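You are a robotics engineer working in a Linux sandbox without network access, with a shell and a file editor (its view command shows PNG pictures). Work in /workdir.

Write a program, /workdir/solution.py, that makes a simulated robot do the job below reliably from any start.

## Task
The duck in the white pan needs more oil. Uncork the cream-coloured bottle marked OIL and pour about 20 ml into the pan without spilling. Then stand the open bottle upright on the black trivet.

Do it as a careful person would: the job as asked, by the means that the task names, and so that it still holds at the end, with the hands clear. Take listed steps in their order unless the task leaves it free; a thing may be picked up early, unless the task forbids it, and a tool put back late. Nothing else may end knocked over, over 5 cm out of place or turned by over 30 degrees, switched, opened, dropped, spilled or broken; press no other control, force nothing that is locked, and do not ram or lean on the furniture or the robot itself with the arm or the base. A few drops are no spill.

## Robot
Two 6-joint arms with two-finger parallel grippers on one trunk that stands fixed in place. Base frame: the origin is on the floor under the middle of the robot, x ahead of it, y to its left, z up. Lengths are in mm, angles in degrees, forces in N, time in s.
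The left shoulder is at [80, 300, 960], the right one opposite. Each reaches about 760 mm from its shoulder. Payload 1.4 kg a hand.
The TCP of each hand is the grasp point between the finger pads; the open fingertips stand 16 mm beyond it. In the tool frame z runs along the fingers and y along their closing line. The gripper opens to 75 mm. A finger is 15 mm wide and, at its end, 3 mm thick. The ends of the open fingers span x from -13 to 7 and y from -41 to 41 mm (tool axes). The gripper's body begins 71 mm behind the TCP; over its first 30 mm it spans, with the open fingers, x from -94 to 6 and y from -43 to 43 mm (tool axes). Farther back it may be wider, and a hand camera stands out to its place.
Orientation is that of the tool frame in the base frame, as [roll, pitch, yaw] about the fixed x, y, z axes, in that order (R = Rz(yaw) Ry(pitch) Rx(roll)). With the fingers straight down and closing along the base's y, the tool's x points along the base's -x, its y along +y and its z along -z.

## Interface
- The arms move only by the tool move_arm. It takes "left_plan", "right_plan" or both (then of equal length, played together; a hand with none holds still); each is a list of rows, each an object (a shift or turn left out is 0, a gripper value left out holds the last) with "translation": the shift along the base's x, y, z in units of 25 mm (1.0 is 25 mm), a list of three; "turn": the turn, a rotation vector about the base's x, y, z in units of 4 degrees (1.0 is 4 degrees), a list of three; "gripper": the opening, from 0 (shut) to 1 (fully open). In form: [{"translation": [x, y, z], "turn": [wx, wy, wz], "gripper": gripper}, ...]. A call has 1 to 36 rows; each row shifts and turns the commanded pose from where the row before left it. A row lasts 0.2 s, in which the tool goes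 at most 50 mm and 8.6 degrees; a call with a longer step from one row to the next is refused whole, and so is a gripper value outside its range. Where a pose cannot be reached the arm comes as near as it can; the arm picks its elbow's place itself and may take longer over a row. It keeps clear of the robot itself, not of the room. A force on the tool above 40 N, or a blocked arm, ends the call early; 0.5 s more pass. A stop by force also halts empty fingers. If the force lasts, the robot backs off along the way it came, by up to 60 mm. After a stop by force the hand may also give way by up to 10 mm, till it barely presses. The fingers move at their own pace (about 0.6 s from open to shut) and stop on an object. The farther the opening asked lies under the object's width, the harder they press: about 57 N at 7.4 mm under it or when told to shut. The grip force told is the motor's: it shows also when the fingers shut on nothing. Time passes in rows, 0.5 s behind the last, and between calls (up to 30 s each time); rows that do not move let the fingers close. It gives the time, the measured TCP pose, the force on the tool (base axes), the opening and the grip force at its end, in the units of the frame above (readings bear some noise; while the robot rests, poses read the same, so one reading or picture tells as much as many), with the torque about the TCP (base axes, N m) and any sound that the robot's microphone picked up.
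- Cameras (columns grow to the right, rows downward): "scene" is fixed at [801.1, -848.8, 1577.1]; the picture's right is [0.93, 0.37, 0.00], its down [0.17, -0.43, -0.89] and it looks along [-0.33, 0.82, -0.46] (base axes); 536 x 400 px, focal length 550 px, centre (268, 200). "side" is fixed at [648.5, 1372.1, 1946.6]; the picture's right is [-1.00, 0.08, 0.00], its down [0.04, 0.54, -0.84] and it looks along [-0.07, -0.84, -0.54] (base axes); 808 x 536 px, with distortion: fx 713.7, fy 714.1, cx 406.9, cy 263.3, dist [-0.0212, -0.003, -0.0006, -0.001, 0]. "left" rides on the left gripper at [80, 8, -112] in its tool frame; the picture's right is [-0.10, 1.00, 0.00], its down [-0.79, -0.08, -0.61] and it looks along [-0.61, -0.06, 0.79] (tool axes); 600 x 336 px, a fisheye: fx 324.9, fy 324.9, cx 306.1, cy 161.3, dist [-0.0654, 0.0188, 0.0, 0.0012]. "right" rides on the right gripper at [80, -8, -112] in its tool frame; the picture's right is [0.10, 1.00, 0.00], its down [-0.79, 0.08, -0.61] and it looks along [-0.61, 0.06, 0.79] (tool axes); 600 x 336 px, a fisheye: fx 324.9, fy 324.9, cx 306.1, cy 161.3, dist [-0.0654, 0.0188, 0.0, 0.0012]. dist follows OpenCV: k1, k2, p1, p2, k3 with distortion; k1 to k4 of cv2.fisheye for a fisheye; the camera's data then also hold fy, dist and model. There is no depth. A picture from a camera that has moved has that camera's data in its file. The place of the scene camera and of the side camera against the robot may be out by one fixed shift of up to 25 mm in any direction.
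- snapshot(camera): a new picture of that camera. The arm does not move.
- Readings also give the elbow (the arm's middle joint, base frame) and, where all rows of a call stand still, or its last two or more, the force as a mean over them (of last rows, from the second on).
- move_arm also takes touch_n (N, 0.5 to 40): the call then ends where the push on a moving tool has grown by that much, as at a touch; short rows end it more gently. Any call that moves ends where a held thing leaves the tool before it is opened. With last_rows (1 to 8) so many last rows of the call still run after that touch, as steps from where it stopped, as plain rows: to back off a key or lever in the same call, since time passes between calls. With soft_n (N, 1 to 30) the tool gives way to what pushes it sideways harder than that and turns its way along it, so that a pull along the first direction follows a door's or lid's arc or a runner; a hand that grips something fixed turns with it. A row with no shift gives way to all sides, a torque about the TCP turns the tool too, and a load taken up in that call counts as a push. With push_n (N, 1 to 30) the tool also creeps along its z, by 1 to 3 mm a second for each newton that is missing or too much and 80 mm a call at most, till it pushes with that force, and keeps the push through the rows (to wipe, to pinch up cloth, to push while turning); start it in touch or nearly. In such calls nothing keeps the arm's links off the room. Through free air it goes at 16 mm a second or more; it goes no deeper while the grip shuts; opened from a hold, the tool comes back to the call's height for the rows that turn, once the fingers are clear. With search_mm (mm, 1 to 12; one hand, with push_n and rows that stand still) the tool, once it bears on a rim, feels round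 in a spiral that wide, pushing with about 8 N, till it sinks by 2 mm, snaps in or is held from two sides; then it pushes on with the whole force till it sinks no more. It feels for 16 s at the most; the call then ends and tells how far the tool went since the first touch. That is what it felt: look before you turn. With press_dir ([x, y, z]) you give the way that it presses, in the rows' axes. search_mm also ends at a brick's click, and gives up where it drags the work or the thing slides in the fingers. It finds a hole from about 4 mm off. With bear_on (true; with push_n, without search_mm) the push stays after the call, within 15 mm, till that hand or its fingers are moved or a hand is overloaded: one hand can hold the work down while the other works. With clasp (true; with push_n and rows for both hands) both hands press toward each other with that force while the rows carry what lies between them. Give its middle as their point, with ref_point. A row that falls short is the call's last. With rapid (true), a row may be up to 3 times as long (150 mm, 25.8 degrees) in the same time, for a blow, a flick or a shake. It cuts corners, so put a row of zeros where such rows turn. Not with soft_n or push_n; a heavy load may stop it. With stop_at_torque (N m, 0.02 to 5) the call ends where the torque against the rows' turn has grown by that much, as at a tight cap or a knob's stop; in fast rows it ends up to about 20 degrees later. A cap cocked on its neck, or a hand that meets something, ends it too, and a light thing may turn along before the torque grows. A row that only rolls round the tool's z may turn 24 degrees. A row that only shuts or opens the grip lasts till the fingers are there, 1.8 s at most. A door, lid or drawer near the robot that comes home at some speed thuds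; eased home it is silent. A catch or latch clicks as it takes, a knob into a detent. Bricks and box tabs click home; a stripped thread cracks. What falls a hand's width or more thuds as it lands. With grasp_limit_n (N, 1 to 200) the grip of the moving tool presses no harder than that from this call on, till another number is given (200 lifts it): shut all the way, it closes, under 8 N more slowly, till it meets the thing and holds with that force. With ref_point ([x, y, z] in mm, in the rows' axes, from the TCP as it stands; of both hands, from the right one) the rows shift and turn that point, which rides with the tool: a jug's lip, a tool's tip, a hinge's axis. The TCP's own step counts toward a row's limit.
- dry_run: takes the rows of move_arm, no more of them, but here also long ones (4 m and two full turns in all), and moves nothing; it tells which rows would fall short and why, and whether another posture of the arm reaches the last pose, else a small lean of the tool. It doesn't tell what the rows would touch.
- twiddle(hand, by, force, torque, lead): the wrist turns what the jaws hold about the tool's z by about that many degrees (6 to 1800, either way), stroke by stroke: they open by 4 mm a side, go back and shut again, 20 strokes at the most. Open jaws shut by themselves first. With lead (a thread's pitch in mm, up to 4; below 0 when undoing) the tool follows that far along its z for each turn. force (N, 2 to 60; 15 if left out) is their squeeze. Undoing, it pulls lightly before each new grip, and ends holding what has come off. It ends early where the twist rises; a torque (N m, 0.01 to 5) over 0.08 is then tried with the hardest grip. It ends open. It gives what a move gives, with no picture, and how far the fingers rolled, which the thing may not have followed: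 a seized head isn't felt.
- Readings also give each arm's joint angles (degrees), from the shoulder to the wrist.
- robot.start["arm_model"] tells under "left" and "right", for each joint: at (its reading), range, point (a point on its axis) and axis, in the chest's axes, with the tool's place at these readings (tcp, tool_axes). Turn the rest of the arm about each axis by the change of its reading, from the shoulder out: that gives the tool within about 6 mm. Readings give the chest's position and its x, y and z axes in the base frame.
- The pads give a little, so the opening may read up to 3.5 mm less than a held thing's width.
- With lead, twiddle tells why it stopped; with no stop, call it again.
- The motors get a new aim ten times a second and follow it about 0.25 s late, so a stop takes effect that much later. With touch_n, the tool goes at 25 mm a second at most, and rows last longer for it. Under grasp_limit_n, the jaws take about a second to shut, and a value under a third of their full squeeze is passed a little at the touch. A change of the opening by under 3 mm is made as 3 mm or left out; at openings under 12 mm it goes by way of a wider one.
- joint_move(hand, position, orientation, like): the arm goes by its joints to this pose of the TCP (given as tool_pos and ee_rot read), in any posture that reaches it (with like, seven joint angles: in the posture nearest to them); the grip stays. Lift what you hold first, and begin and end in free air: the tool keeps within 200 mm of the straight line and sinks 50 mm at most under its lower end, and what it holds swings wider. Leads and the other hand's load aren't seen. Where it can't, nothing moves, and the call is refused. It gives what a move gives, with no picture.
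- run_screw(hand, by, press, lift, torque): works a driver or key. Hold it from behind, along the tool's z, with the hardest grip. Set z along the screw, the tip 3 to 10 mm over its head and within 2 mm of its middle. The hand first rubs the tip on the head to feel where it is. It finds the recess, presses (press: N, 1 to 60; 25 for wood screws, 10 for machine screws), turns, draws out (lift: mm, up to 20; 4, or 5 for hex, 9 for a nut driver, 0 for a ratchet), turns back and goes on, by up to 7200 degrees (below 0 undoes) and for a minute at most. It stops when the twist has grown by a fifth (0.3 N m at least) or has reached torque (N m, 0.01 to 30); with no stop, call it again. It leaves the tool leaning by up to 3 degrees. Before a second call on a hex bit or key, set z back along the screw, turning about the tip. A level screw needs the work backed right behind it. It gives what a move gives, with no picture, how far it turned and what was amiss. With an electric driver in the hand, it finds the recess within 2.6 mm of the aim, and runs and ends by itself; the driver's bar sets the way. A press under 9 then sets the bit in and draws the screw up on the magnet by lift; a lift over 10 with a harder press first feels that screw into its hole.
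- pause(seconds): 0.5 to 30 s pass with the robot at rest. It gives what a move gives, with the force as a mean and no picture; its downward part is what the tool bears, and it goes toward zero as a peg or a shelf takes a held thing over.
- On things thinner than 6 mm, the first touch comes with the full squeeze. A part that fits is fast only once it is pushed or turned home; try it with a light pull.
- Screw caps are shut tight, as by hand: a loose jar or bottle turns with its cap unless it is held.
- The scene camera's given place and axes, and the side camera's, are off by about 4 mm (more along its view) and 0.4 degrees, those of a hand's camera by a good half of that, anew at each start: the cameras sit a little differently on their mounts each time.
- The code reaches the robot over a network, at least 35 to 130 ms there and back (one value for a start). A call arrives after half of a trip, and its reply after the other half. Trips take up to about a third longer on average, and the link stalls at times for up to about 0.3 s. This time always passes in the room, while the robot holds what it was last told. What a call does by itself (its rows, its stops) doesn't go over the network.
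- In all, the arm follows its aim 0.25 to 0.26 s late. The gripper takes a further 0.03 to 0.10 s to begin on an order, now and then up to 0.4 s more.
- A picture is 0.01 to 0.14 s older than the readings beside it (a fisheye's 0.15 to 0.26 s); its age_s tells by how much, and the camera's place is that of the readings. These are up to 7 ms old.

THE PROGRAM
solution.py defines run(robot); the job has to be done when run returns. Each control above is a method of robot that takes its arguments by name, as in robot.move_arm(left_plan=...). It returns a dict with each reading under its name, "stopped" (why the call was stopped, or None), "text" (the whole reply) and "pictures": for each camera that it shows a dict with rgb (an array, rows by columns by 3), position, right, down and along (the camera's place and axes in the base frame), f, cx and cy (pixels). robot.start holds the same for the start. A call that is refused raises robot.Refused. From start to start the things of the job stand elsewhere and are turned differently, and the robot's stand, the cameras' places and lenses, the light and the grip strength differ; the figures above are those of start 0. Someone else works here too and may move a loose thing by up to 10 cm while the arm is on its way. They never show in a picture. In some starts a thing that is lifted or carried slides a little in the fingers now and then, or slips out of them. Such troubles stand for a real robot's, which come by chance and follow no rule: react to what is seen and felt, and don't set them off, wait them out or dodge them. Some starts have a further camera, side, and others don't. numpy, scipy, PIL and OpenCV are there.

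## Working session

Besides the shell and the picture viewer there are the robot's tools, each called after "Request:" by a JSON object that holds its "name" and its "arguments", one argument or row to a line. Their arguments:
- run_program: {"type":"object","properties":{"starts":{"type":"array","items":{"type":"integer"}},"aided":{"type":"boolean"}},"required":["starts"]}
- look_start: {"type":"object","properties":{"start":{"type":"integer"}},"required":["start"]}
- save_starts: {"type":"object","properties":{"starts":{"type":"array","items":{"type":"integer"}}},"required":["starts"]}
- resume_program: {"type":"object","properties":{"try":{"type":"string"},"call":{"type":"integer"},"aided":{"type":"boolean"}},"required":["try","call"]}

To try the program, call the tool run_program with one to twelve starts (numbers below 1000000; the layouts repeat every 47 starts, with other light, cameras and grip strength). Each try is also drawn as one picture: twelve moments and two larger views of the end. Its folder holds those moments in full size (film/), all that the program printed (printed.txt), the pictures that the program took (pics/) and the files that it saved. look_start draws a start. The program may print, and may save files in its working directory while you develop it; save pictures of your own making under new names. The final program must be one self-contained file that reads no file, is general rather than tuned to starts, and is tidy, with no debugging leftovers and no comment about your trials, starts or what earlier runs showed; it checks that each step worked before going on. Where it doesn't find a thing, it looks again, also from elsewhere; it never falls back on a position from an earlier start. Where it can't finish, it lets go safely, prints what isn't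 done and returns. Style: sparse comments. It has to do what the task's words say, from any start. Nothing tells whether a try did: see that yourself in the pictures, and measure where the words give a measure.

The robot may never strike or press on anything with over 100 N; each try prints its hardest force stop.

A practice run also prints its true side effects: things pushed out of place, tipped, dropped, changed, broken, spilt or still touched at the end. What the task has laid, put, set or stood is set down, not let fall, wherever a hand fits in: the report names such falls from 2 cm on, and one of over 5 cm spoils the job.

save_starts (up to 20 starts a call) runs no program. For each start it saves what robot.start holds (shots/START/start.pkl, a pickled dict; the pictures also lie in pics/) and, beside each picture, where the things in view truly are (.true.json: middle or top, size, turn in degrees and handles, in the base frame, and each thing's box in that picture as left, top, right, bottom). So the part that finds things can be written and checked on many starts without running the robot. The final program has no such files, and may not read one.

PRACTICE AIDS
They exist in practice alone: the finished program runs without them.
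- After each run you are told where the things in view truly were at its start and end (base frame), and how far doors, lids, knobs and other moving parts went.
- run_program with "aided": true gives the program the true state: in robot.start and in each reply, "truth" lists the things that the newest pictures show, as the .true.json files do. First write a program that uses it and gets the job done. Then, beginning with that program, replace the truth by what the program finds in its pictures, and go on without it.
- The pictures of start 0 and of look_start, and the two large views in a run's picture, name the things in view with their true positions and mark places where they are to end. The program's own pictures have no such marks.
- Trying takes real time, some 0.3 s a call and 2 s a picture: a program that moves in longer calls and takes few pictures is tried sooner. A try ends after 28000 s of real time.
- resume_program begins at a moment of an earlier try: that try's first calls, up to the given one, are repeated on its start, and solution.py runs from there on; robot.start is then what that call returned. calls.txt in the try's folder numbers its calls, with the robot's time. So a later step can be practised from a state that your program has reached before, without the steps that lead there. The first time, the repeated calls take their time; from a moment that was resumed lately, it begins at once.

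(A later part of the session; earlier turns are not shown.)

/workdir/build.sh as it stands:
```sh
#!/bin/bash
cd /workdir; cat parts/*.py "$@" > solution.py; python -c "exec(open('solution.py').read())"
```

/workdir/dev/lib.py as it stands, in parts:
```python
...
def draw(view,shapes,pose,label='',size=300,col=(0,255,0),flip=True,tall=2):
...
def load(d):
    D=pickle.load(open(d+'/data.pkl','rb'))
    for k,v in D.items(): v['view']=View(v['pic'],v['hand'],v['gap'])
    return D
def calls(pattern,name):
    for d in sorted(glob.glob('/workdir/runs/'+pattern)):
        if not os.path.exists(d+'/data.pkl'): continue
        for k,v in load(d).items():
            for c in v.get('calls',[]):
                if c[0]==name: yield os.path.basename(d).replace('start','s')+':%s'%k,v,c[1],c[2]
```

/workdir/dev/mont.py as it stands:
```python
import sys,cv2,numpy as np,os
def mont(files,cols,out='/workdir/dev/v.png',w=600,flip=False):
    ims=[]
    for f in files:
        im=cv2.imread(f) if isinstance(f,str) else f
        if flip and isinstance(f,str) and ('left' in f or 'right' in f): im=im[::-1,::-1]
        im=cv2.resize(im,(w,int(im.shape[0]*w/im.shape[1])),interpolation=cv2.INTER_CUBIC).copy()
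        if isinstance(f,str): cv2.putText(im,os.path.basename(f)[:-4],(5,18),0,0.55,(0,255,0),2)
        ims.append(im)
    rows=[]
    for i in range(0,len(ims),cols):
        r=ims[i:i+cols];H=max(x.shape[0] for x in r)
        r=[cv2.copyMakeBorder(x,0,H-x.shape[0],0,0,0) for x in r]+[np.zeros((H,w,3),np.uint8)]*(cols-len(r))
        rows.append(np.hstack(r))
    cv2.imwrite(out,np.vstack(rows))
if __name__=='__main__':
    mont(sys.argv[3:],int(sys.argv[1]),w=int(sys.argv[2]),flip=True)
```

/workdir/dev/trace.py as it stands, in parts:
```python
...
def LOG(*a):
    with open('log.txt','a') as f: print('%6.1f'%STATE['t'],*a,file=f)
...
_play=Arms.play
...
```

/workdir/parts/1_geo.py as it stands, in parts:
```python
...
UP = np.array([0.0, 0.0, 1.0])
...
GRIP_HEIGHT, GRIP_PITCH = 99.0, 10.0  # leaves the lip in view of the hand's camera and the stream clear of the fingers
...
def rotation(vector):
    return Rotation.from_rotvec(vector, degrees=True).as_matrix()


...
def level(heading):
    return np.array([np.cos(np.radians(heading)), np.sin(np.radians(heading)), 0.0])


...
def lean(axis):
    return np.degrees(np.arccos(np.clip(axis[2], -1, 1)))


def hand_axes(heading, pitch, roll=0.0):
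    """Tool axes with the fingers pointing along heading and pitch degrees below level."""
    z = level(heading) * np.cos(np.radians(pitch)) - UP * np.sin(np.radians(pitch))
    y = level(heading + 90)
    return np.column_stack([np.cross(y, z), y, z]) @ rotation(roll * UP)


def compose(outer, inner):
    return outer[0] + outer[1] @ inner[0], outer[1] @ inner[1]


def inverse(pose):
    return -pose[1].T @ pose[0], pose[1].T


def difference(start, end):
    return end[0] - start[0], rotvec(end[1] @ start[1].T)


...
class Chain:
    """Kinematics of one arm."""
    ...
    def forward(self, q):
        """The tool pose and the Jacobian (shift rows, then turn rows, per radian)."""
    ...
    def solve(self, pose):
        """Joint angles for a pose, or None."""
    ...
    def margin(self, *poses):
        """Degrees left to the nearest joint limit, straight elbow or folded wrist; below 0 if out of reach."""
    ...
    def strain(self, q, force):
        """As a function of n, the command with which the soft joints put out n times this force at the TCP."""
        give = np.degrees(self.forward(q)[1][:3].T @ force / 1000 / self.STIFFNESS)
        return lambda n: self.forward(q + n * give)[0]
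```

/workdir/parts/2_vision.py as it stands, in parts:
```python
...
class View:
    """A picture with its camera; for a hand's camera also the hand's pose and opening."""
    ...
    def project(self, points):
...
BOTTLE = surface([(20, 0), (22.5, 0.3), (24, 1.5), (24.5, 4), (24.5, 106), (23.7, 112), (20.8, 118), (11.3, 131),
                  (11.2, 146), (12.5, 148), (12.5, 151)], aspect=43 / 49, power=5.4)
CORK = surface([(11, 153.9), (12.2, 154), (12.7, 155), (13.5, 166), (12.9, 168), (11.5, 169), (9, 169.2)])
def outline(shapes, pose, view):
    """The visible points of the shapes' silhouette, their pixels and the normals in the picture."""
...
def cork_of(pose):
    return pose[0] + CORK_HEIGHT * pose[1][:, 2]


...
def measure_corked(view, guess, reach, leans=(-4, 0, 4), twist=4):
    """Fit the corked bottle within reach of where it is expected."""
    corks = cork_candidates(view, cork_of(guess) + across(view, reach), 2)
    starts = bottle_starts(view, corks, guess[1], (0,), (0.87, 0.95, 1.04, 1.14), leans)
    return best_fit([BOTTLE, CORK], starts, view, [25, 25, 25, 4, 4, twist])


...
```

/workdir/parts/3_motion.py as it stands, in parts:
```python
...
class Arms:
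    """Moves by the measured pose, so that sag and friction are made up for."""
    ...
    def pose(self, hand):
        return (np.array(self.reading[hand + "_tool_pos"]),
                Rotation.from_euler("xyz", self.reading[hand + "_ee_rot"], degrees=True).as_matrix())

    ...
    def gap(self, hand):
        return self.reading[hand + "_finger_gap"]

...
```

```bash
cd /workdir && cut -c1-230 runs/021_start5/log.txt
```

```text
   0.0 > raise_hands
   0.0 < raise_hands None
   0.0 > take_bottle
   0.0 > find_bottle
   0.0 > survey
   0.0   see find_trivet 0 scene (0.917 [454.4  14.6 918. ]) true {'centre': [460.0, 27.0, 909.0], 'yaw': -108.0, 'tilt': 0, 'foot_top_z': [900.0, 918.0]}
   0.0   see find_trivet 1 side (0.746 [474.3  28.7 918. ]) true {'centre': [460.0, 27.0, 909.0], 'yaw': -108.0, 'tilt': 0, 'foot_top_z': [900.0, 918.0]}
   0.0   see find_pan 0 scene (0.931 [763.3 -69.  963. ]) true {'centre': [770.0, -60.0, 934.0], 'yaw': -90.0, 'tilt': 0, 'foot_top_z': [905.0, 963.0], 'handles': [[778.0, -240.0, 958.0], [761.0, 120.0, 958.0]]}
   0.0   see find_pan 1 side (0.946 [778.3 -59.4 963. ]) true {'centre': [770.0, -60.0, 934.0], 'yaw': -90.0, 'tilt': 0, 'foot_top_z': [905.0, 963.0], 'handles': [[778.0, -240.0, 958.0], [761.0, 120.0, 958.0]]}
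   0.0   see search_bottle 0 scene (0.453 <[ 509.  -140.   897.9] z[ 0.4 -0.8] h61>) true {'centre': [514.0, -132.0, 976.0], 'yaw': 63.0, 'tilt': 0, 'foot_top_z': [900.0, 1052.0]}
   0.0   see search_bottle 1 side (0.473 <[ 525.  -132.5  899.4] z[0.2 0.5] h65>) true {'centre': [514.0, -132.0, 976.0], 'yaw': 63.0, 'tilt': 0, 'foot_top_z': [900.0, 1052.0]}
   0.0 < survey ([ 525.  -132.5  899.4] [ 509.  -140.   897.9])
   3.7      right 13/1 [ 380.7 -186.2 1109.5] head 20 pitch 58.7 gap 75.1 F [-1.7, -1.7, -2.9] q [19.  2. 75. 72. 90. -0.]
   3.7   see search_bottle 2 right (0.518 <[ 526.1 -127.4  905.7] z[-0.9 -4.6] h71>) true {'centre': [514.0, -132.0, 976.0], 'yaw': 63.0, 'tilt': 0, 'foot_top_z': [900.0, 1052.0]}
   3.7 < find_bottle <[ 526.1 -127.4  905.7] z[-0.9 -4.6] h71>
   6.3      right 8/1 [ 443.5  -96.9 1112. ] head -19 pitch 39.2 gap 75.1 F [-3.1, -5.3, -3.7] q [ 39.  18.  62.  67. 131.  46.]
   6.3 > line_up <[ 526.1 -127.4  905.7] z[0. 0.] h71> 270
   7.9      right 5/1 [ 470.  -102.7 1059.7] head -19 pitch 30.8 gap 75.1 F [2.7, 3.3, 2.1] q [ 39.  13.  86.  39. 137.  38.]
   8.8      right 2/1 [ 469.7 -108.2 1062.5] head -19 pitch 30.0 gap 75.1 F [2.3, 2.9, 2.2] q [ 38.  12.  88.  38. 137.  38.]
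   8.8   see measure_corked 3 right (0.610 <[ 514.4 -109.1  905.5] z[-0.6 -9.3] h69>) true {'centre': [514.0, -132.0, 976.0], 'yaw': 63.0, 'tilt': 0, 'foot_top_z': [900.0, 1052.0]}
  10.6      right 5/1 [ 456.8 -116.  1066.5] head -16 pitch 31.5 gap 75.1 F [1.7, 3.1, 1.5] q [ 37.   6.  94.  36. 132.  44.]
  11.5      right 2/1 [ 456.3 -114.8 1064.4] head -15 pitch 32.2 gap 75.1 F [2.4, 3.2, 1.9] q [ 36.   5.  94.  35. 131.  44.]
  11.5   see measure_corked 4 right (0.683 <[ 513.1 -112.2  907.5] z[-0.2 -8.4] h63>) true {'centre': [514.0, -132.0, 976.0], 'yaw': 63.0, 'tilt': 0, 'foot_top_z': [900.0, 1052.0]}
  11.5 < line_up <[ 513.1 -112.2  907.5] z[-0.2 -8.4] h63>
  11.5 > grasp <[ 513.1 -112.2  907.5] z[-0.2 -8.4] h63> 270
  13.6      right 7/1 [ 489.6 -119.9 1039.2] head -23 pitch 19.5 gap 75.1 F [0.3, -0.6, 2.1] q [ 38.  10. 103.  13. 146.  41.]
  14.8      right 3/1 [ 490.4 -119.4 1026.7] head -25 pitch 19.7 gap 75.1 F [-0.9, -1.8, 0.8] q [ 38.  12. 103.  13. 147.  40.]
  15.7      right 2/1 [ 490.6 -118.1 1027.5] head -24 pitch 19.4 gap 75.1 F [0.9, 0.9, 1.2] q [ 38.  12. 103.  12. 147.  40.]
  17.3      right 5/1 [ 511.7 -124.3 1010.4] head -25 pitch 13.4 gap 75.1 F [-0.2, 1.0, 2.1] q [ 37.  15. 110.  -8. 149.  31.]
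  18.3      right 2/1 [ 513.  -127.3 1004.2] head -25 pitch 13.3 gap 75.1 F [0.2, -0.1, 2.0] q [ 36.  15. 111. -10. 149.  31.]
  18.3   see measure_outline 5 right (0.599 <[ 519.6 -116.4  905.5] z[-3.1 -8.7] h63>) true {'centre': [514.0, -132.0, 976.0], 'yaw': 63.0, 'tilt': 0, 'foot_top_z': [900.0, 1052.0]}
  18.3 > grip right 0
  19.5 < grip 48.600
  20.5      right 1/3 [ 514.1 -128.3 1006.8] head -25 pitch 12.6 gap 48.6 F [-2.0, -1.4, -3.0] q [ 36.  15. 111. -11. 149.  30.]
  22.2      right 6/1 [ 516.5 -127.2 1082.5] head -26 pitch 13.4 gap 48.6 F [-0.5, -0.7, -5.2] q [ 36.  12.  96.   8. 149.  30.]
  22.2 < grasp True
  22.2 < take_bottle None
  22.2 > uncork
  26.8      right 20/1 [ 399.6  -23.5 1135.1] head 87 pitch 27.8 gap 48.6 F [-5.8, -0.3, -6.3] q [ 24.  14.  68.  56.  38. -36.]
  28.1      right 4/1 [ 399.5  -18.3 1118.6] head 88 pitch 28.2 gap 48.6 F [4.6, 0.7, -0.1] q [ 25.  14.  72.  54.  38. -42.]
  29.1      right 2/1 [ 398.8  -18.8 1118.7] head 87 pitch 27.8 gap 48.6 F [5.7, -0.2, 0.7] q [ 25.  12.  74.  52.  38. -42.]
  29.1 > check_hold
  29.1   see measure_held 6 right (0.478 <[95.1  0.5 26.3] z[-55.8  -0.8] h91>) true {'centre': [408.0, -18.0, 1088.0], 'yaw': 179.0, 'tilt': 17, 'foot_top_z': [1007.0, 1168.0]}
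  29.1 < check_hold None
  33.2      left 16/1 [ 351.7  143.7 1158.2] head -75 pitch 35.2 gap 75.1 F [-0.5, 1.4, -0.5] q [ 10.  -0.  73.  76.  42. -43.]
  34.9      left 6/1 [ 370.6   77.5 1174.5] head -76 pitch 34.0 gap 75.1 F [-2.3, 0.7, -1.9] q [ 21.   6.  65.  68.  48. -30.]
  35.9      left 2/1 [ 374.1   76.1 1173. ] head -75 pitch 34.0 gap 75.1 F [-1.2, 0.5, -1.3] q [ 21.   7.  65.  68.  48. -30.]
  35.9   see measure_corked 7 left (0.594 <[406.  -28.4 995.6] z[-0.4 15.9] h-178>) true {'centre': [407.0, -18.0, 1087.0], 'yaw': 179.0, 'tilt': 17, 'foot_top_z': [1007.0, 1168.0]}
  37.4      left 4/1 [ 380.6   89.3 1138.5] head -74 pitch 33.2 gap 75.1 F [2.8, -0.9, 4.0] q [ 19.   2.  79.  58.  47. -32.]
  38.4      left 2/1 [ 378.6   92.7 1140.8] head -74 pitch 32.3 gap 75.1 F [1.4, -0.2, 1.5] q [ 18.   1.  80.  58.  45. -32.]
  38.4   see measure_corked 8 left (0.595 <[411.9 -34.6 997. ] z[-1.1 18.3] h-177>) true {'centre': [407.0, -18.0, 1087.0], 'yaw': 179.0, 'tilt': 17, 'foot_top_z': [1007.0, 1168.0]}
  40.3      left 6/1 [ 393.9   48.9 1146.3] head -74 pitch 29.8 gap 75.1 F [-3.5, 2.0, -3.1] q [ 23.   5.  77.  50.  48. -26.]
  41.5      left 3/1 [ 400.1   46.  1148.1] head -74 pitch 29.5 gap 75.1 F [-2.8, 1.4, -3.5] q [ 24.   6.  76.  50.  48. -25.]
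  43.0      left 5/1 [ 410.8   18.  1154.7] head -73 pitch 29.9 gap 75.1 F [-5.0, 2.0, -5.3] q [ 27.  12.  68.  50.  51. -22.]
  43.0 > grip left 0
  44.4 < grip 25.500
  44.4 > pull [-0.   0.3  0.9]
  45.4      left 2/4 [ 407.6   16.2 1161. ] head -74 pitch 29.8 gap 25.5 F [-5.6, 0.8, -9.0] q [ 27.  12.  65.  52.  51. -22.]
  45.4      right 2/4 [ 398.   -21.1 1122.9] head 87 pitch 28.4 gap 48.6 F [4.2, 1.1, 1.5] q [ 25.  12.  73.  53.  39. -42.]
  47.9      left 10/10 [ 406.1   16.  1158.4] head -74 pitch 30.0 gap 25.5 F [5.7, -1.9, 2.7] q [ 27.  12.  66.  52.  51. -21.]
  47.9      right 10/10 [ 397.1  -21.6 1120.4] head 87 pitch 28.7 gap 48.6 F [3.5, 0.4, 2.5] q [ 25.  12.  74.  54.  39. -42.]
  50.7      left 10/12 [ 406.5   15.2 1157.5] head -75 pitch 30.2 gap 25.5 F [-4.7, 0.4, -8.2] q [ 27.  12.  66.  53.  51. -22.]
  50.7      right 10/12 [ 397.2  -22.9 1119.6] head 87 pitch 28.9 gap 48.6 F [3.9, 0.8, 3.4] q [ 25.  12.  73.  54.  39. -42.]
  53.4      left 10/14 [ 406.    16.  1160.1] head -75 pitch 30.1 gap 25.2 F [3.2, -3.3, 2.5] q [ 28.  12.  65.  53.  51. -22.]
  53.4      right 10/14 [ 396.8  -22.1 1121.8] head 87 pitch 28.8 gap 48.6 F [4.8, 1.9, 4.3] q [ 25.  12.  73.  54.  39. -42.]
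  55.9    ! None ['heard: pop']
  55.9      left 10/16 [ 405.5   15.1 1157.3] head -75 pitch 30.5 gap 25.2 F [4.0, -2.3, 3.1] q [ 28.  13.  65.  53.  50. -22.]
  55.9      right 10/16 [ 395.8  -22.8 1118.4] head 87 pitch 29.2 gap 48.6 F [2.7, 0.2, 1.8] q [ 25.  12.  74.  54.  39. -42.]
  58.5      left 10/18 [ 406.1   13.8 1160.5] head -75 pitch 29.9 gap 25.2 F [5.5, -2.5, 4.1] q [ 27.  13.  64.  53.  50. -22.]
  58.5      right 10/18 [ 396.8  -24.  1121. ] head 87 pitch 29.1 gap 48.6 F [-1.0, -0.2, -0.3] q [ 25.  13.  73.  55.  39. -42.]
  61.0      left 10/20 [ 406.4   14.9 1158.7] head -75 pitch 30.0 gap 25.2 F [5.4, -3.4, 4.1] q [ 27.  13.  65.  53.  50. -22.]
  61.0      right 10/20 [ 396.9  -22.5 1118.2] head 87 pitch 29.2 gap 48.6 F [0.0, -1.0, 0.2] q [ 25.  13.  73.  55.  39. -42.]
  63.8      left 10/22 [ 413.    17.6 1183.4] head -72 pitch 25.9 gap 25.2 F [3.3, -1.2, 3.2] q [ 27.  11.  65.  49.  50. -22.]
  63.8      right 10/22 [ 397.5  -29.1 1102.7] head 87 pitch 32.2 gap 48.6 F [7.1, 0.9, 1.0] q [ 25.  14.  74.  56.  41. -42.]
  63.8 < pull True
  63.8 < uncork None
  63.8 > put_cork_down
  66.8      right 12/1 [ 424.7 -145.4 1076.7] head 41 pitch 12.0 gap 48.6 F [3.9, 0.6, -0.3] q [ 12. -19. 132.  -9.  63.  -6.]
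  66.8 > find_trivet
  69.5      left 11/1 [ 311.3  156.7 1106.8] head -29 pitch 58.4 gap 25.2 F [2.6, 0.0, 2.3] q [ 30. -10.  86.  72.  90.   1.]
  69.5   see find_trivet 9 left (0.999 [455.7  47.7 884.9]) true {'centre': [460.0, 27.0, 909.0], 'yaw': -108.0, 'tilt': 0, 'foot_top_z': [900.0, 918.0]}
  69.5 < find_trivet view9
  69.5   see clutter 9 left inf 
  69.5   see clutter 9 left inf 
  69.5   see clutter 9 left 0.006 
  69.5   see clutter 9 left inf 
  69.5   see clutter 9 left inf 
  69.5   see clutter 9 left 0.016 
  69.5   see clutter 9 left inf 
  69.5   see clutter 9 left inf 
  69.5   see clutter 9 left inf 
  72.1      left 8/1 [ 517.4  248.8 1009.6] head -6 pitch 48.8 gap 25.2 F [-6.2, -0.8, -1.9] q [ 6. 14. 89. 36. 90. -0.]
  73.7      left 5/1 [532.  246.7 967. ] head -6 pitch 47.1 gap 25.2 F [0.0, -0.8, 1.0] q [ 6. 16. 96. 24. 90.  0.]
  74.8      left 3/1 [525.8 247.6 956. ] head -6 pitch 48.4 gap 25.2 F [3.5, -0.9, 0.6] q [ 6. 16. 98. 24. 90.  0.]
  75.8      left 2/1 [523.5 247.4 955.4] head -7 pitch 48.9 gap 25.2 F [3.8, 0.2, -0.2] q [ 6. 16. 98. 24. 90.  0.]
  76.7      left 2/1 [524.8 248.5 957.8] head -7 pitch 48.6 gap 25.2 F [-0.4, 0.2, -2.0] q [ 6. 16. 98. 24. 90.  0.]
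  76.7 > lower left 110
  77.5      left 1/1 [526.4 248.  957. ] head -6 pitch 47.7 gap 25.2 F [7.4, -0.7, 1.8] q [ 6. 16. 99. 23. 90.  0.]
  78.3      left 1/1 [525.8 248.5 954.3] head -6 pitch 47.9 gap 25.2 F [1.3, -0.3, 1.0] q [  6.  16. 100.  22.  90.   0.]
  79.0      left 1/1 [524.9 248.6 951.6] head -6 pitch 48.0 gap 25.2 F [-2.3, 0.8, 0.1] q [  6.  16. 100.  22.  90.   0.]
  79.8      left 1/1 [525.1 248.4 949.1] head -6 pitch 47.8 gap 25.2 F [1.2, -0.3, 1.4] q [  6.  16. 101.  21.  90.   0.]
  80.5      left 1/1 [524.8 248.1 941.1] head -7 pitch 48.7 gap 25.2 F [-5.8, 0.3, -0.2] q [  6.  17. 101.  21.  90.   0.]
  81.3      left 1/1 [525.8 248.5 936.6] head -6 pitch 48.6 gap 25.2 F [0.3, -0.6, 3.8] q [  6.  18. 101.  20.  90.   0.]
  82.1      left 1/1 [524.1 248.8 929.2] head -6 pitch 48.8 gap 25.2 F [0.6, -0.7, 2.7] q [  6.  18. 103.  18.  90.   0.]
  82.8      left 1/1 [524.8 248.5 924.2] head -7 pitch 48.7 gap 25.2 F [-0.2, -0.7, 1.9] q [  6.  18. 104.  17.  90.   0.]
  83.6      left 1/1 [525.1 248.8 917.4] head -6 pitch 48.8 gap 25.2 F [0.8, -0.1, 1.7] q [  6.  19. 104.  16.  90.   0.]
  84.3      left 1/1 [525.3 248.5 911.2] head -7 pitch 48.4 gap 25.2 F [1.0, -1.0, 2.1] q [  6.  19. 106.  14.  90.  -0.]
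  85.1      left 1/1 [525.9 248.4 906.7] head -7 pitch 48.4 gap 25.2 F [0.4, -0.8, 1.5] q [  6.  19. 106.  13.  90.  -0.]
  85.9      left 1/1 [528.8 248.2 906.1] head -7 pitch 47.2 gap 24.8 F [1.6, 0.6, 3.2] q [  6.  19. 107.  11.  90.  -0.]
  86.8      left 1/1 [529.3 248.4 905.8] head -7 pitch 47.1 gap 24.8 F [-7.0, 0.3, 2.7] q [  6.  20. 107.  11.  90.   0.]
  86.8 < lower None
  86.8 > grip left 60
  88.0 < grip 59.800
  90.0      left 7/1 [498.8 254.1 983. ] head -6 pitch 50.7 gap 59.8 F [-1.4, 0.5, -2.9] q [ 6. 11. 97. 32. 90.  0.]
  90.0 > grip left 75
  91.1 < grip 74.800
  91.1 > find_trivet
  93.7      left 10/1 [ 298.   178.1 1111.6] head -28 pitch 57.9 gap 74.8 F [-0.9, 1.6, -4.0] q [ 27. -14.  89.  73.  90.  -0.]
  93.7   see find_trivet 10 left (0.993 [457.3  45.5 881.3]) true {'centre': [460.0, 27.0, 909.0], 'yaw': -108.0, 'tilt': 0, 'foot_top_z': [900.0, 918.0]}
  93.7 < find_trivet view10
  93.7 < put_cork_down None
  93.7 > pour
  93.7 < pour None
  93.7 > stand_on_trivet
  93.7 > check_hold
  93.7   see measure_held 11 right (0.511 <[96.4 -0.8 26.8] z[-55.7  -0.1] h90>) true {'centre': [434.0, -144.0, 1044.0], 'yaw': 131.0, 'tilt': 7, 'foot_top_z': [965.0, 1122.0]}
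  93.7 < check_hold None
  96.3      right 7/1 [ 454.1   40.6 1121.5] head 40 pitch 12.9 gap 48.6 F [-3.3, -2.7, -5.8] q [ 42.   5. 100.  -2.  92.  -2.]
  98.0      right 6/1 [ 453.6   43.4 1054.1] head 40 pitch 13.5 gap 48.6 F [-1.6, -1.8, -2.1] q [ 42.   8. 112. -16.  92.  -0.]
  99.0      right 2/1 [ 453.9   44.2 1048.6] head 40 pitch 13.7 gap 48.6 F [-0.6, 0.5, -0.3] q [ 42.   8. 112. -17.  91.  -0.]
  99.0 > miss <[457.2  45.3 948.6] z[0.1 0.3] h131>
  99.0   see find_trivet 12 left (0.864 [458.3  45.5 881.7]) true {'centre': [460.0, 27.0, 909.0], 'yaw': -108.0, 'tilt': 0, 'foot_top_z': [900.0, 918.0]}
  99.0   see measure_outline 12 left (0.464 <[462.9  56.3 910.3] z[2. 4.] h133>) true {'centre': [463.0, 44.0, 1015.0], 'yaw': 132.0, 'tilt': 8, 'foot_top_z': [935.0, 1094.0]}
  99.0 < miss ([ -4.6 -10.8  -0. ] <[462.9  56.3 910.3] z[2. 4.] h133>)
  99.0 > lower right 70
 100.6      right 1/1 [ 453.8   44.4 1041.3] head 40 pitch 13.8 gap 48.6 F [2.4, 3.3, 1.7] q [ 42.   9. 113. -18.  91.   0.]
 101.4      right 1/1 [ 453.3   44.4 1034.9] head 40 pitch 13.8 gap 48.6 F [-0.5, 0.5, 0.2] q [ 42.   9. 114. -20.  91.   0.]
 102.2      right 1/1 [ 453.7   45.1 1030.8] head 41 pitch 13.5 gap 48.6 F [3.5, 2.6, 0.0] q [ 42.  10. 115. -21.  91.   0.]
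 103.0      right 1/1 [ 454.    45.3 1030.2] head 41 pitch 12.6 gap 48.6 F [0.3, 1.0, 1.0] q [ 41.  10. 116. -23.  91.   0.]
 103.8      right 1/1 [ 454.    45.6 1029.8] head 41 pitch 12.4 gap 48.6 F [-1.9, -1.2, -0.2] q [ 42.  10. 116. -24.  91.   0.]
 103.8 < lower None
 104.5      right 1/1 [ 454.2   45.9 1029.1] head 41 pitch 12.3 gap 48.6 F [-3.2, -1.0, 0.6] q [ 42.  10. 116. -24.  91.   0.]
 104.5 > grip right 75
 105.7 < grip 74.500
 106.8      right 3/1 [ 439.9   31.  1039.6] head 41 pitch 15.7 gap 74.5 F [-0.6, -0.8, -3.1] q [ 41.   5. 116. -16.  90.  -0.]
 108.4      right 5/1 [ 412.7    7.4 1087.4] head 42 pitch 28.7 gap 74.5 F [0.0, 0.9, -1.6] q [41.  1. 98. 19. 89. -0.]
 109.8      right 4/1 [ 389.4  -15.4 1138.6] head 42 pitch 37.6 gap 74.5 F [-2.6, -1.7, -3.9] q [41.  4. 77. 46. 89. -1.]
 109.8 > miss <[459.1  48.9 929.2] z[-0.9 -0.8] h131>
 109.8   see find_trivet 13 left (0.853 [457.1  45.8 882.4]) true {'centre': [460.0, 27.0, 909.0], 'yaw': -108.0, 'tilt': 0, 'foot_top_z': [900.0, 918.0]}
 109.8   see measure_outline 13 left (0.605 <[461.1  60.8 893.5] z[ 3.1 -1.2] h131>) true {'centre': [471.0, 37.0, 994.0], 'yaw': 129.0, 'tilt': 0, 'foot_top_z': [918.0, 1070.0]}
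 109.8 < miss ([ -4.  -15.1  -0. ] <[461.1  60.8 893.5] z[ 3.1 -1.2] h131>)
 109.8 < stand_on_trivet None
```

```bash
cd /workdir && sed -n '28,45p' runs/021_start4/calls.txt | cut -c1-150; sed -n '/> uncork/,/> pull/p' runs/021_start4/log.txt | cut -c1-200 | tail -12
cat > dev/exp1.py <<'EOF'

def _run(robot):
    arms=Arms(robot)
    u=rotation(22*level(177))[:,2]
    p0={h:arms.pose(h) for h in arms.chain}
    LOG([k for k in robot.start])
    st={'left':arms.strain('left',u),'right':arms.strain('right',-u)}
    def path(h,s):
        def f(m):
            p,R=st[h](m[0]); return p,rotation(s*m[1]*u)@R
        return f
    paths={'left':path('left',1),'right':path('right',-1)}
    def go(marks):
        try: _play(arms,paths,marks)
        except Trouble as e: LOG(e); return True
        r=arms.reading
        LOG(marks[-1],max(marks))
        for h in st: LOG('    ',h,*difference(p0[h],arms.pose(h)),r[h+'_contact_force'],r[h+'_wrist_torque'],arms.gap(h))
        T=robot.snapshot(camera='scene')['truth']; LOG('     ',[(t['centre'],t['yaw'],t['tilt']) for t in T if t['name'] in('oil bottle','cork stopper')])
        return 'pop' in r['text']
    go([(0,0),(2,0),(4,0)])
    go([(4,0),(6,0),(8,0),(8,0),(8,0)])
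    go([(8,0),(4,0)])
    for F in (8,12,16,20):
        if go([(4,0),(F*.6,0),(F,0)]+[(F,a) for a in (5,10,15,20,14,7,0,-7,-14,-20,-14,-7,0)]+[(F*.6,0),(4,0)]): break
    go([(4,a) for a in (0,5,10,15,20,25)])
EOF
./build.sh dev/trace.py dev/exp1.py
```

```text
28 35.9 s move_arm
29 37.5 s move_arm
30 38.6 s move_arm
31 39.8 s move_arm
32 40.8 s move_arm
33 42.2 s move_arm
34 43.3 s move_arm
35 46.0 s move_arm
36 48.6 s move_arm
37 51.2 s move_arm
38 53.8 s move_arm
39 56.4 s move_arm
40 59.0 s move_arm
41 61.5 s move_arm
42 63.3 s move_arm
  32.0      left 4/1 [ 380.8   65.8 1149.3] head -76 pitch 28.8 gap 75.1 F [3.3, -0.3, 2.2] q [ 20.   3.  79.  53.  43. -25.]
  33.0      left 2/1 [ 375.1   66.8 1152.2] head -76 pitch 28.0 gap 75.1 F [3.6, -1.2, 2.4] q [ 20.   1.  80.  52.  43. -24.]
  33.0   see measure_corked 7 left (0.593 <[ 395.2  -63.2 1018.7] z[ 3.  21.2] h178>) true {'centre': [398.0, -32.0, 1091.0], 'yaw': 175.0, 'tilt': 18, 'foot_top_z': [1011.0, 1170.0]}
  34.9      left 6/1 [ 389.2   27.2 1165.9] head -78 pitch 27.2 gap 75.1 F [-3.8, 2.1, -3.2] q [ 25.   8.  71.  51.  45. -19.]
  35.9      left 2/1 [ 394.7   24.4 1165.3] head -77 pitch 27.6 gap 75.1 F [-3.4, 1.7, -3.8] q [ 25.  10.  69.  52.  46. -19.]
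  37.5      left 5/1 [ 402.7    4.  1170.8] head -77 pitch 28.7 gap 75.1 F [-4.1, 4.4, -4.0] q [ 28.  15.  60.  55.  49. -17.]
  38.6      left 3/1 [ 404.6    2.2 1171. ] head -77 pitch 29.0 gap 74.9 F [-3.0, 5.5, -1.8] q [ 28.  16.  59.  55.  49. -17.]
  39.8      left 3/1 [ 406.2    0.2 1170.7] head -77 pitch 28.6 gap 74.9 F [-1.9, 5.9, 0.0] q [ 28.  16.  60.  54.  49. -17.]
  40.8      left 2/1 [ 407.2   -1.3 1170.1] head -77 pitch 28.1 gap 74.9 F [-4.9, 7.5, -4.7] q [ 28.  15.  61.  53.  49. -16.]
  40.8 > grip left 0
  42.2 < grip 24.700
  42.2 > pull [0.1 0.4 0.9]
```

```bash
cd /workdir && cat > dev/exp2.py <<'EOF'

def _run(robot):
    for c in robot.start['pictures'].keys()|{'left','right','scene','side'}:
        try: r=robot.snapshot(camera=c)
        except Exception as e: print(e)
EOF
./build.sh dev/trace.py dev/exp2.py
```

```text
(no output)
```

Request:
{"name": "resume_program", "arguments": {
  "try": "021_start4",
  "call": 32,
  "aided": true
}}

```text
start 4: the program ran to its end; ended at 41 s after 4 calls; force stops 0; side effects: oil is still touched; picture: runs/022_start4/film.png
truly, at the start (base frame, mm): oil bottle middle [451.0, -75.0, 976.0], turned 77.0 degrees; shallow casserole pan middle [770.0, 40.0, 934.0], turned -90.0 degrees; trivet top [476.0, 121.0, 918.0], turned 66.0 degrees; trivet middle [476.0, 121.0, 909.0], turned 66.0 degrees; hob power key middle [624.0, 160.0, 905.0], slid to -0.0 (shut 0.0, open 2.0); minus key middle [624.0, 115.0, 905.0], slid to -0.0 (shut 0.0, open 2.0); cork stopper middle [451.0, -75.0, 1055.0], turned 77.0 degrees; plus key middle [624.0, 75.0, 905.0], slid to -0.0 (shut 0.0, open 2.0); duck piece middle [668.0, 104.0, 924.0], turned -90.0 degrees; duck piece middle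 [698.0, 143.0, 924.0], turned -90.0 degrees; slotted turner middle [758.0, 367.0, 916.0], turned -2.0 degrees; duck piece middle [691.0, 106.0, 920.0], turned -90.0 degrees
truly, at the end (base frame, mm): oil bottle middle [405.0, -41.0, 1089.0], turned 174.0 degrees; shallow casserole pan middle [770.0, 40.0, 934.0], turned -90.0 degrees; trivet top [476.0, 121.0, 918.0], turned 66.0 degrees; cork stopper middle [408.0, -15.0, 1163.0], turned 174.0 degrees; trivet middle [476.0, 121.0, 909.0], turned 66.0 degrees; middle zone key middle [624.0, -45.0, 905.0], slid to -0.0 (shut 0.0, open 2.0); left zone key middle [624.0, 10.0, 905.0], slid to -0.0 (shut 0.0, open 2.0); right zone key middle [624.0, -100.0, 905.0], slid to -0.0 (shut 0.0, open 2.0); plus key middle [624.0, 75.0, 905.0], slid to -0.0 (shut 0.0, open 2.0); duck piece middle [665.0, 14.0, 921.0], turned -90.0 degrees; minus key middle [624.0, 115.0, 905.0], slid to -0.0 (shut 0.0, open 2.0); duck piece middle [680.0, -40.0, 921.0], turned -90.0 degrees; duck piece middle [690.0, -4.0, 923.0], turned -90.0 degrees; duck piece middle [685.0, 43.0, 919.0], turned -90.0 degrees; duck piece middle [668.0, 104.0, 924.0], turned -90.0 degrees; duck piece middle [704.0, -58.0, 924.0], turned -90.0 degrees
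truly, parts that move: hob power key slides from 0 (shut) to 2 (open) mm: -0 at the start, -0 to -0 on the way, -0 at the end; minus key slides from 0 (shut) to 2 (open) mm: -0 at the start, -0 to -0 on the way, -0 at the end; plus key slides from 0 (shut) to 2 (open) mm: -0 at the start, -0 to -0 on the way, -0 at the end; right zone key slides from 0 (shut) to 2 (open) mm: -0 at the start, -0 to -0 on the way, -0 at the end; middle zone key slides from 0 (shut) to 2 (open) mm: -0 at the start, -0 to -0 on the way, -0 at the end; left zone key slides from 0 (shut) to 2 (open) mm: -0 at the start, -0 to -0 on the way, -0 at the end
```

```bash
cd /workdir && ls runs/022_start4/pics; cat > dev/z2.py <<'EOF'
import sys,cv2,glob,json,numpy as np
sys.path.insert(0,'/workdir/dev')
from lib import *
d=sys.argv[1]; P=np.array([float(x) for x in sys.argv[2].split(',')]); half=float(sys.argv[3])
ims=[]
for k,f in enumerate(sorted(glob.glob(d+'/pics/*.png'))):
    if len(sys.argv)>4 and not any(x in f for x in sys.argv[4:]): continue
    im=cv2.imread(f)
    if 'left' in f or 'right' in f: ims.append(im[::-1,::-1].copy()); continue
    j=json.load(open(f[:-4]+'.json')); j['rgb']=im; v=View(j); c=v.project(P); h=half*v.focal[0]/np.linalg.norm(P-v.eye); k=300/h
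    ims.append(cv2.warpAffine(im,np.array([[k,0,300-k*c[0]],[0,k,200-k*c[1]]]),(600,400),flags=cv2.INTER_CUBIC))
mont(ims,2,w=600)
EOF
python dev/z2.py runs/022_start4 405,-15,1160 220
```

```text
041_left.json
041_left.png
042_side.json
042_side.png
043_right.json
043_right.png
044_scene.json
044_scene.png
```

View /workdir/dev/v.png

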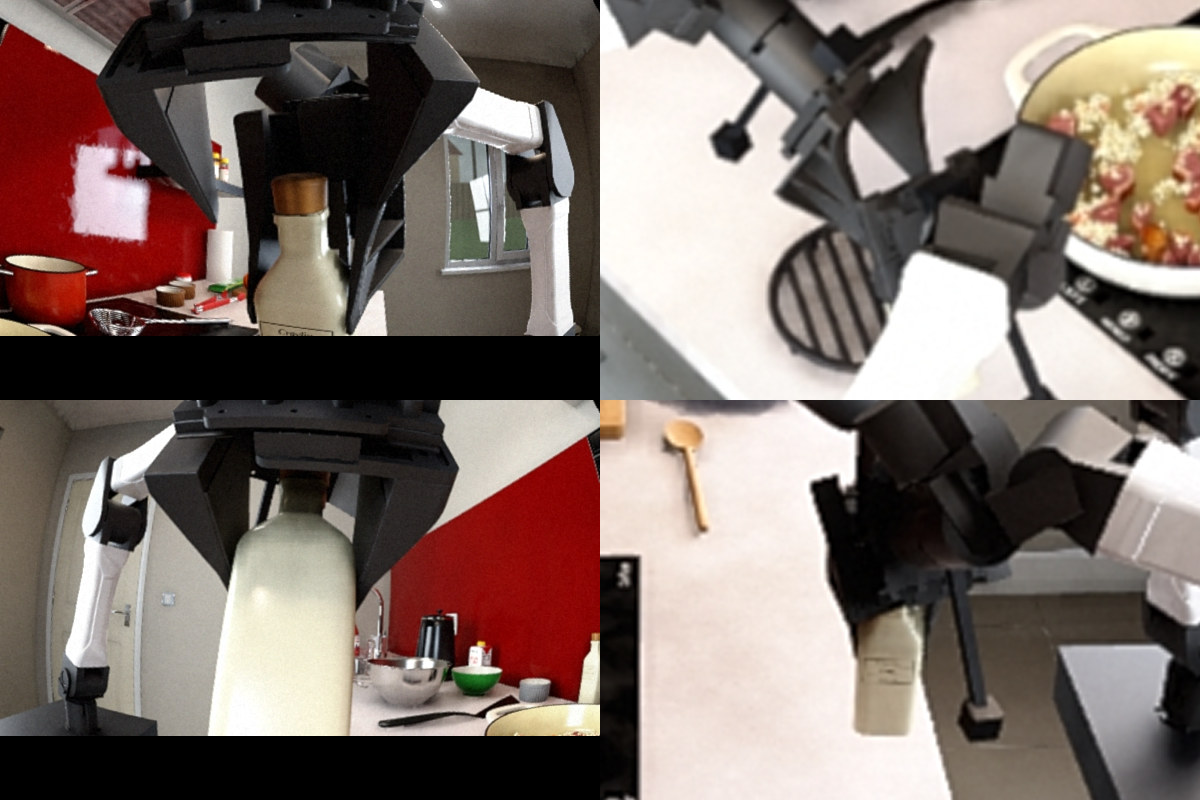

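```bash
cd /workdir && cat > dev/t11.py <<'EOF'
from lib import *
ims=[]
j=json.load(open('runs/022_start4/pics/041_left.json')); j['rgb']=cv2.imread('runs/022_start4/pics/041_left.png')[:,:,::-1]
D=load('runs/021_start4'); v0=D[7]; b=[c for c in v0['calls']][0][2][1]
# hand pose from the camera's mounting
mount=compose(inverse(v0['hand']),(v0['view'].eye,v0['view'].axes.T))
v=View(j); hand=compose((v.eye,v.axes.T),inverse(mount)); v=View(j,hand,75)
sc,seen=measure_corked(v,b,30,(-4,0,4),4)
print(sc,cork_of(seen),cork_of(b),hand[0],'tcp in bottle frame',(hand[0]-seen[0])@seen[1],'cork in tool',(cork_of(seen)-hand[0])@hand[1], seen[1][:,2]*57.3,b[1][:,2]*57.3)
ims.append(draw(v,[BOTTLE,CORK],seen,'%.2f'%sc,500,tall=1.2))
for tag,vv,a,r in calls('021*','measure_held'):
    h=r[1]; lip=h[0]+152*h[1][:,2]; print(tag,'%.2f'%r[0],'foot',h[0],'lip',lip,'axis',h[1][:,2]*57.3)
mont(ims,1,w=500)
EOF
python dev/t11.py
```

```text
0.569922080416219 [ 407.7  -17.  1168.5] [ 403.8   -3.7 1168.1] [ 407.2   -1.5 1169.5] tcp in bottle frame [  1.2 -14.1 167.5] cork in tool [-5.6 -4.3 13.8] [ 3.1 20.7 53.3] [ 3.  21.2 53.2]
021_s0:6 0.45 foot [101.2  -2.4  27.2] lip [-47.7  -3.7  -3.3] axis [-56.1  -0.5 -11.5]
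021_s0:11 0.53 foot [102.4  -3.3  25.3] lip [-45.9  -3.6  -7.7] axis [-55.9  -0.1 -12.5]
021_s1:5 0.60 foot [98.6  0.  21.1] lip [-51.4  -1.6  -3.3] axis [-56.6  -0.6  -9.2]
021_s1:9 0.50 foot [93.6 -0.8 16.5] lip [-56.8  -3.1  -5.3] axis [-56.7  -0.9  -8.2]
021_s3:5 0.52 foot [97.8  3.5 10.2] lip [-52.1  -4.7 -13.8] axis [-56.5  -3.1  -9.1]
021_s3:10 0.47 foot [98.2 -2.7 20.8] lip [-48.5  -2.4 -19. ] axis [-55.3   0.1 -15. ]
021_s4:5 0.61 foot [96.8 -2.5 16.7] lip [-53.   -0.3  -9.1] axis [-56.5   0.8  -9.7]
021_s5:6 0.48 foot [95.1  0.5 26.3] lip [-52.9  -1.8  -8. ] axis [-55.8  -0.8 -13. ]
021_s5:11 0.51 foot [96.4 -0.8 26.8] lip [-51.4  -1.2  -8.6] axis [-55.7  -0.1 -13.4]
021_s6:5 0.50 foot [97.3  1.3 10.4] lip [-52.3   0.1 -16.8] axis [-56.4  -0.4 -10.2]
021_s6:10 0.56 foot [85.5 -0.  11.9] lip [-61.7  -1.6 -26.2] axis [-55.5  -0.6 -14.4]
```

View /workdir/dev/v.png

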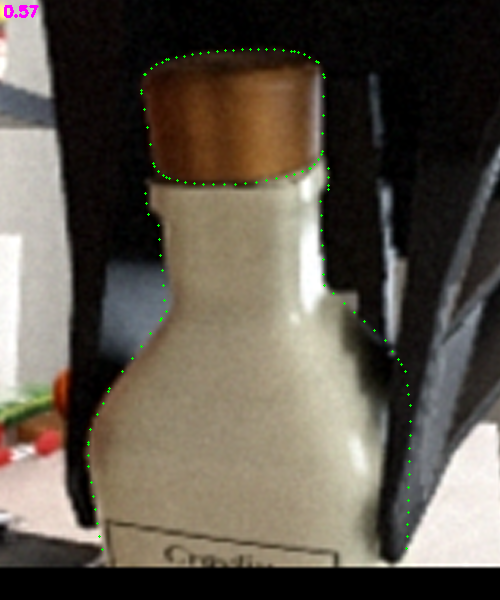

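```bash
cd /workdir && cat >> dev/t11.py <<'EOF'
held=[r[1] for tag,vv,a,r in calls('021_start4','measure_held')][0]
right=compose(seen,inverse(held)); rel=compose(inverse(right),hand)
print(rel)
for y in (-39,39):
    for x,z in ((7,16),(-13,16),(-40,-14),(-67,-43),(-94,-71)): print(y,x,z,compose(rel,(np.array([x,y,z]),np.eye(3)))[0])
ims=[cv2.resize(cv2.imread('runs/022_start4/pics/041_left.png')[::-1,::-1][60:336,180:480],None,fx=3,fy=3,interpolation=cv2.INTER_CUBIC)]
ims.append(cv2.resize(cv2.imread('runs/022_start4/pics/043_right.png')[::-1,::-1][0:276,150:450],None,fx=3,fy=3,interpolation=cv2.INTER_CUBIC))
mont([(255*(i/255.)**0.5).astype(np.uint8) for i in ims],2,w=800)
EOF
python dev/t11.py | tail -14
```

```text
021_s6:10 0.56 foot [85.5 -0.  11.9] lip [-61.7  -1.6 -26.2] axis [-55.5  -0.6 -14.4]
(array([-70.6,   1.1,   2.2]), array([[ 0.6, -0.1,  0.8],
       [ 0.3, -0.9, -0.3],
       [ 0.8,  0.4, -0.5]]))
-39 7 16 [-50.2  34.7 -14.7]
-39 -13 16 [-61.3  29.3 -30.5]
-39 -40 -14 [-101.1   30.2  -37.2]
-39 -67 -43 [-140.    30.8  -44.3]
-39 -94 -71 [-178.2   31.1  -52. ]
39 7 16 [-56.7 -37.3  14.5]
39 -13 16 [-67.8 -42.7  -1.2]
39 -40 -14 [-107.6  -41.8   -7.9]
39 -67 -43 [-146.6  -41.2  -15.1]
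39 -94 -71 [-184.7  -40.9  -22.7]
```

View /workdir/dev/v.png

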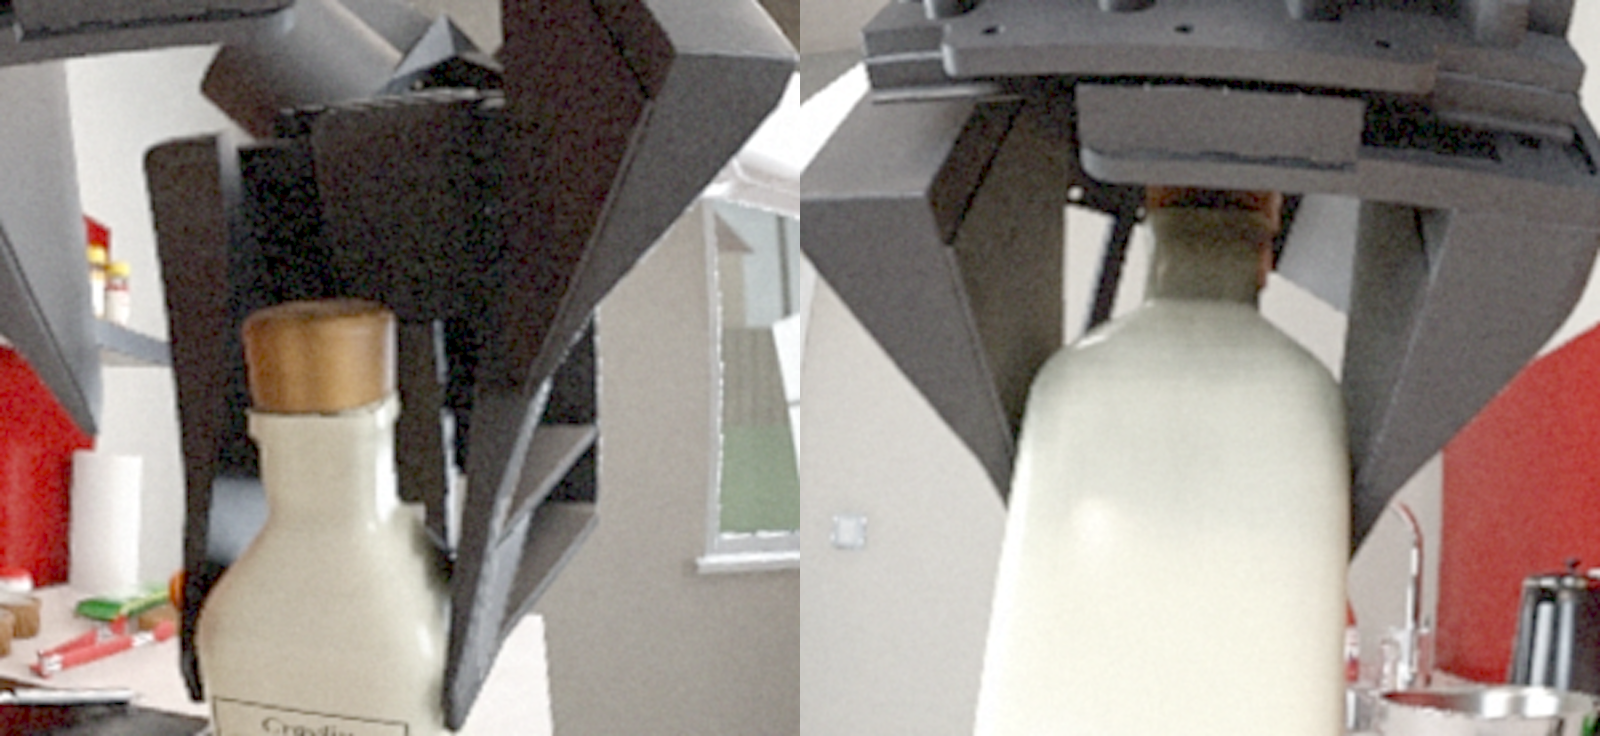

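```bash
cd /workdir && cat > dev/opt.py <<'EOF'
from lib import *
st=pickle.load(open('shots/0/start.pkl','rb')); L,R=Chain(st,'left'),Chain(st,'right')
held=compose(inverse((np.array([-4,0,97.]),hand_axes(0,GRIP_PITCH))),(np.zeros(3),np.eye(3)))
PB=BOTTLE[0][:8,::4].reshape(-1,3)
FR=np.array([.8,.8,.8,.08,.08,.08])
def fric(ch,q,u):
    J=ch.forward(q)[1].copy(); J[:3]/=1000; A=np.linalg.inv(J.T)[:3]; return np.abs(u@A)@FR
def ev(x,show=False):
    S=np.array(x[:3]); hr,tilt,tdir,off,pl=x[3:]; hl=hr-180+off
    Tl=rotation(tilt*level(tdir+90)); u=Tl[:,2]
    pr=(S-64*u-4*Tl@level(hr),Tl@hand_axes(hr,10)); pL=(S+9*u-7*Tl@level(hl),Tl@hand_axes(hl,pl))
    qr,ql=R.solve(pr),L.solve(pL)
    if qr is None or ql is None: return -100
    m=min(R.margin(pr),L.margin(pL),L.margin((pL[0]-80*(Tl@level(hl))+8*u,pL[1])))
    for dz,w in ((35,7),(35,-7),(-35,7)):
        m=min(m,12+L.margin((pL[0]+dz*UP,rotation(w*level(hl+90))@pL[1])))
    b=compose(R.strain(qr,-u)(24),held); low=(PB@b[1].T+b[0])[:,2].min(); after=lean(b[1][:,2])
    fr,fl=fric(R,qr,u),fric(L,ql,u)
    if show: print(np.round(x),'fric %.1f %.1f margin %.0f low %.0f after %.0f'%(fr,fl,m,low,after),qr,ql)
    return -max(fr,fl)-max(0,18-m)-max(0,925-low)*.2-max(0,after-48)*.3-abs(off)*.15
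lo=np.array([385,-120,1150,40,0,20,-10,36]); hi=np.array([470,120,1230,130,30,200,12,55])
ev([400,0,1180,87,18,87,23,48],True); ev([400,0,1180,92,18,87,8,48],True)
rng=np.random.default_rng(int(sys.argv[1]))
for rep in range(3):
    X=rng.uniform(lo,hi,(150,8)); s=[ev(x) for x in X]; x=X[np.argmax(s)]; f=max(s)
    for i in range(500):
        y=np.clip(x+rng.normal(size=8)*(hi-lo)*.12*(1-i/550)*(rng.random(8)<.5),lo,hi); g=ev(y)
        if g>f: x,f=y,g
    print('%.1f'%f,end=' '); ev(x,True)
EOF
(python dev/opt.py 1 > /tmp/o1 &  python dev/opt.py 2 > /tmp/o2; wait); cat /tmp/o1 /tmp/o2
```

```text
[ 400    0 1180   87   18   87   23   48] fric 6.9 10.4 margin 11 low 921 after 48 [ 24.3  12.1  74.3  52.7  38.3 -42.2] [ 29.   16.8  51.8  62.5  51.8 -20.2]
[ 400    0 1180   92   18   87    8   48] fric 7.5 13.5 margin 11 low 926 after 46 [ 23.4  17.4  66.4  62.3  34.3 -49.1] [ 27.4  22.2  43.2  70.6  44.6 -31.7]
-3.6 [ 425.  -83. 1183.   94.   30.  150.   -0.   36.] fric 3.6 3.2 margin 19 low 925 after 41 [ 10.3  16.5  67.3  67.7  29.1 -85.4] [ 37.9  12.   73.2  24.9  55.1 -37.4]
-3.6 [ 394.  -94. 1176.   94.   30.  151.   -0.   38.] fric 3.6 3.3 margin 18 low 927 after 41 [  9.2   8.5  78.9  65.2  28.  -87.1] [ 43.1   8.8  76.8  26.   61.6 -37. ]
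-3.5 [ 413.  -74. 1185.   95.   30.  154.    0.   36.] fric 3.5 3.4 margin 18 low 925 after 40 [ 11.7  13.6  71.8  63.3  28.  -83.4] [ 38.9   9.2  74.7  27.5  58.  -38.6]
[ 400    0 1180   87   18   87   23   48] fric 6.9 10.4 margin 11 low 921 after 48 [ 24.3  12.1  74.3  52.7  38.3 -42.2] [ 29.   16.8  51.8  62.5  51.8 -20.2]
[ 400    0 1180   92   18   87    8   48] fric 7.5 13.5 margin 11 low 926 after 46 [ 23.4  17.4  66.4  62.3  34.3 -49.1] [ 27.4  22.2  43.2  70.6  44.6 -31.7]
-3.8 [ 405. -107. 1167.   92.   30.  138.    0.   40.] fric 3.8 2.9 margin 18 low 925 after 44 [  7.7  10.8  75.4  70.   32.2 -86.8] [ 41.3  12.9  75.1  23.   56.  -34.3]
-4.0 [ 387. -101. 1166.   92.   27.  133.   -0.   43.] fric 4.0 3.2 margin 18 low 926 after 44 [  9.1   7.4  79.2  70.   32.7 -83.2] [ 42.5  12.   72.8  30.1  57.1 -33.1]
-3.6 [ 391.  -79. 1175.   97.   30.  153.    0.   40.] fric 3.6 3.4 margin 18 low 925 after 41 [ 11.6  11.1  75.6  68.   28.1 -89.1] [ 43.4   5.6  80.   26.1  65.6 -35.5]
```

```bash
cd /workdir && cat > dev/t12.py <<'EOF'
from lib import *
ims=[]
for tag,v,a,r in calls(sys.argv[1],'measure_held'):
    vw=v['view']; px=outline([BOTTLE],compose(vw.hand,r[1]),vw)[1]
    im=cv2.resize((255*(vw.rgb[:,:,::-1]/255.)**.6).astype(np.uint8),None,fx=2,fy=2,interpolation=cv2.INTER_CUBIC)
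    for p in px: cv2.circle(im,tuple(int(round(2*x+.5)) for x in p),1,(0,255,0),-1)
    im=im[::-1,::-1][100:,380:760].copy(); h=r[1]; lip=h[0]+152*h[1][:,2]
    cv2.putText(im,'%s %.2f'%(tag,r[0]),(3,16),0,.6,(255,0,255),2); cv2.putText(im,'%s %.0f'%(lip,h[1][2,2]*57.3),(3,36),0,.6,(255,0,255),2); ims.append(im)
mont(ims[:12],6,w=300)
EOF
python dev/t12.py '021*'
```

```text
(no output)
```

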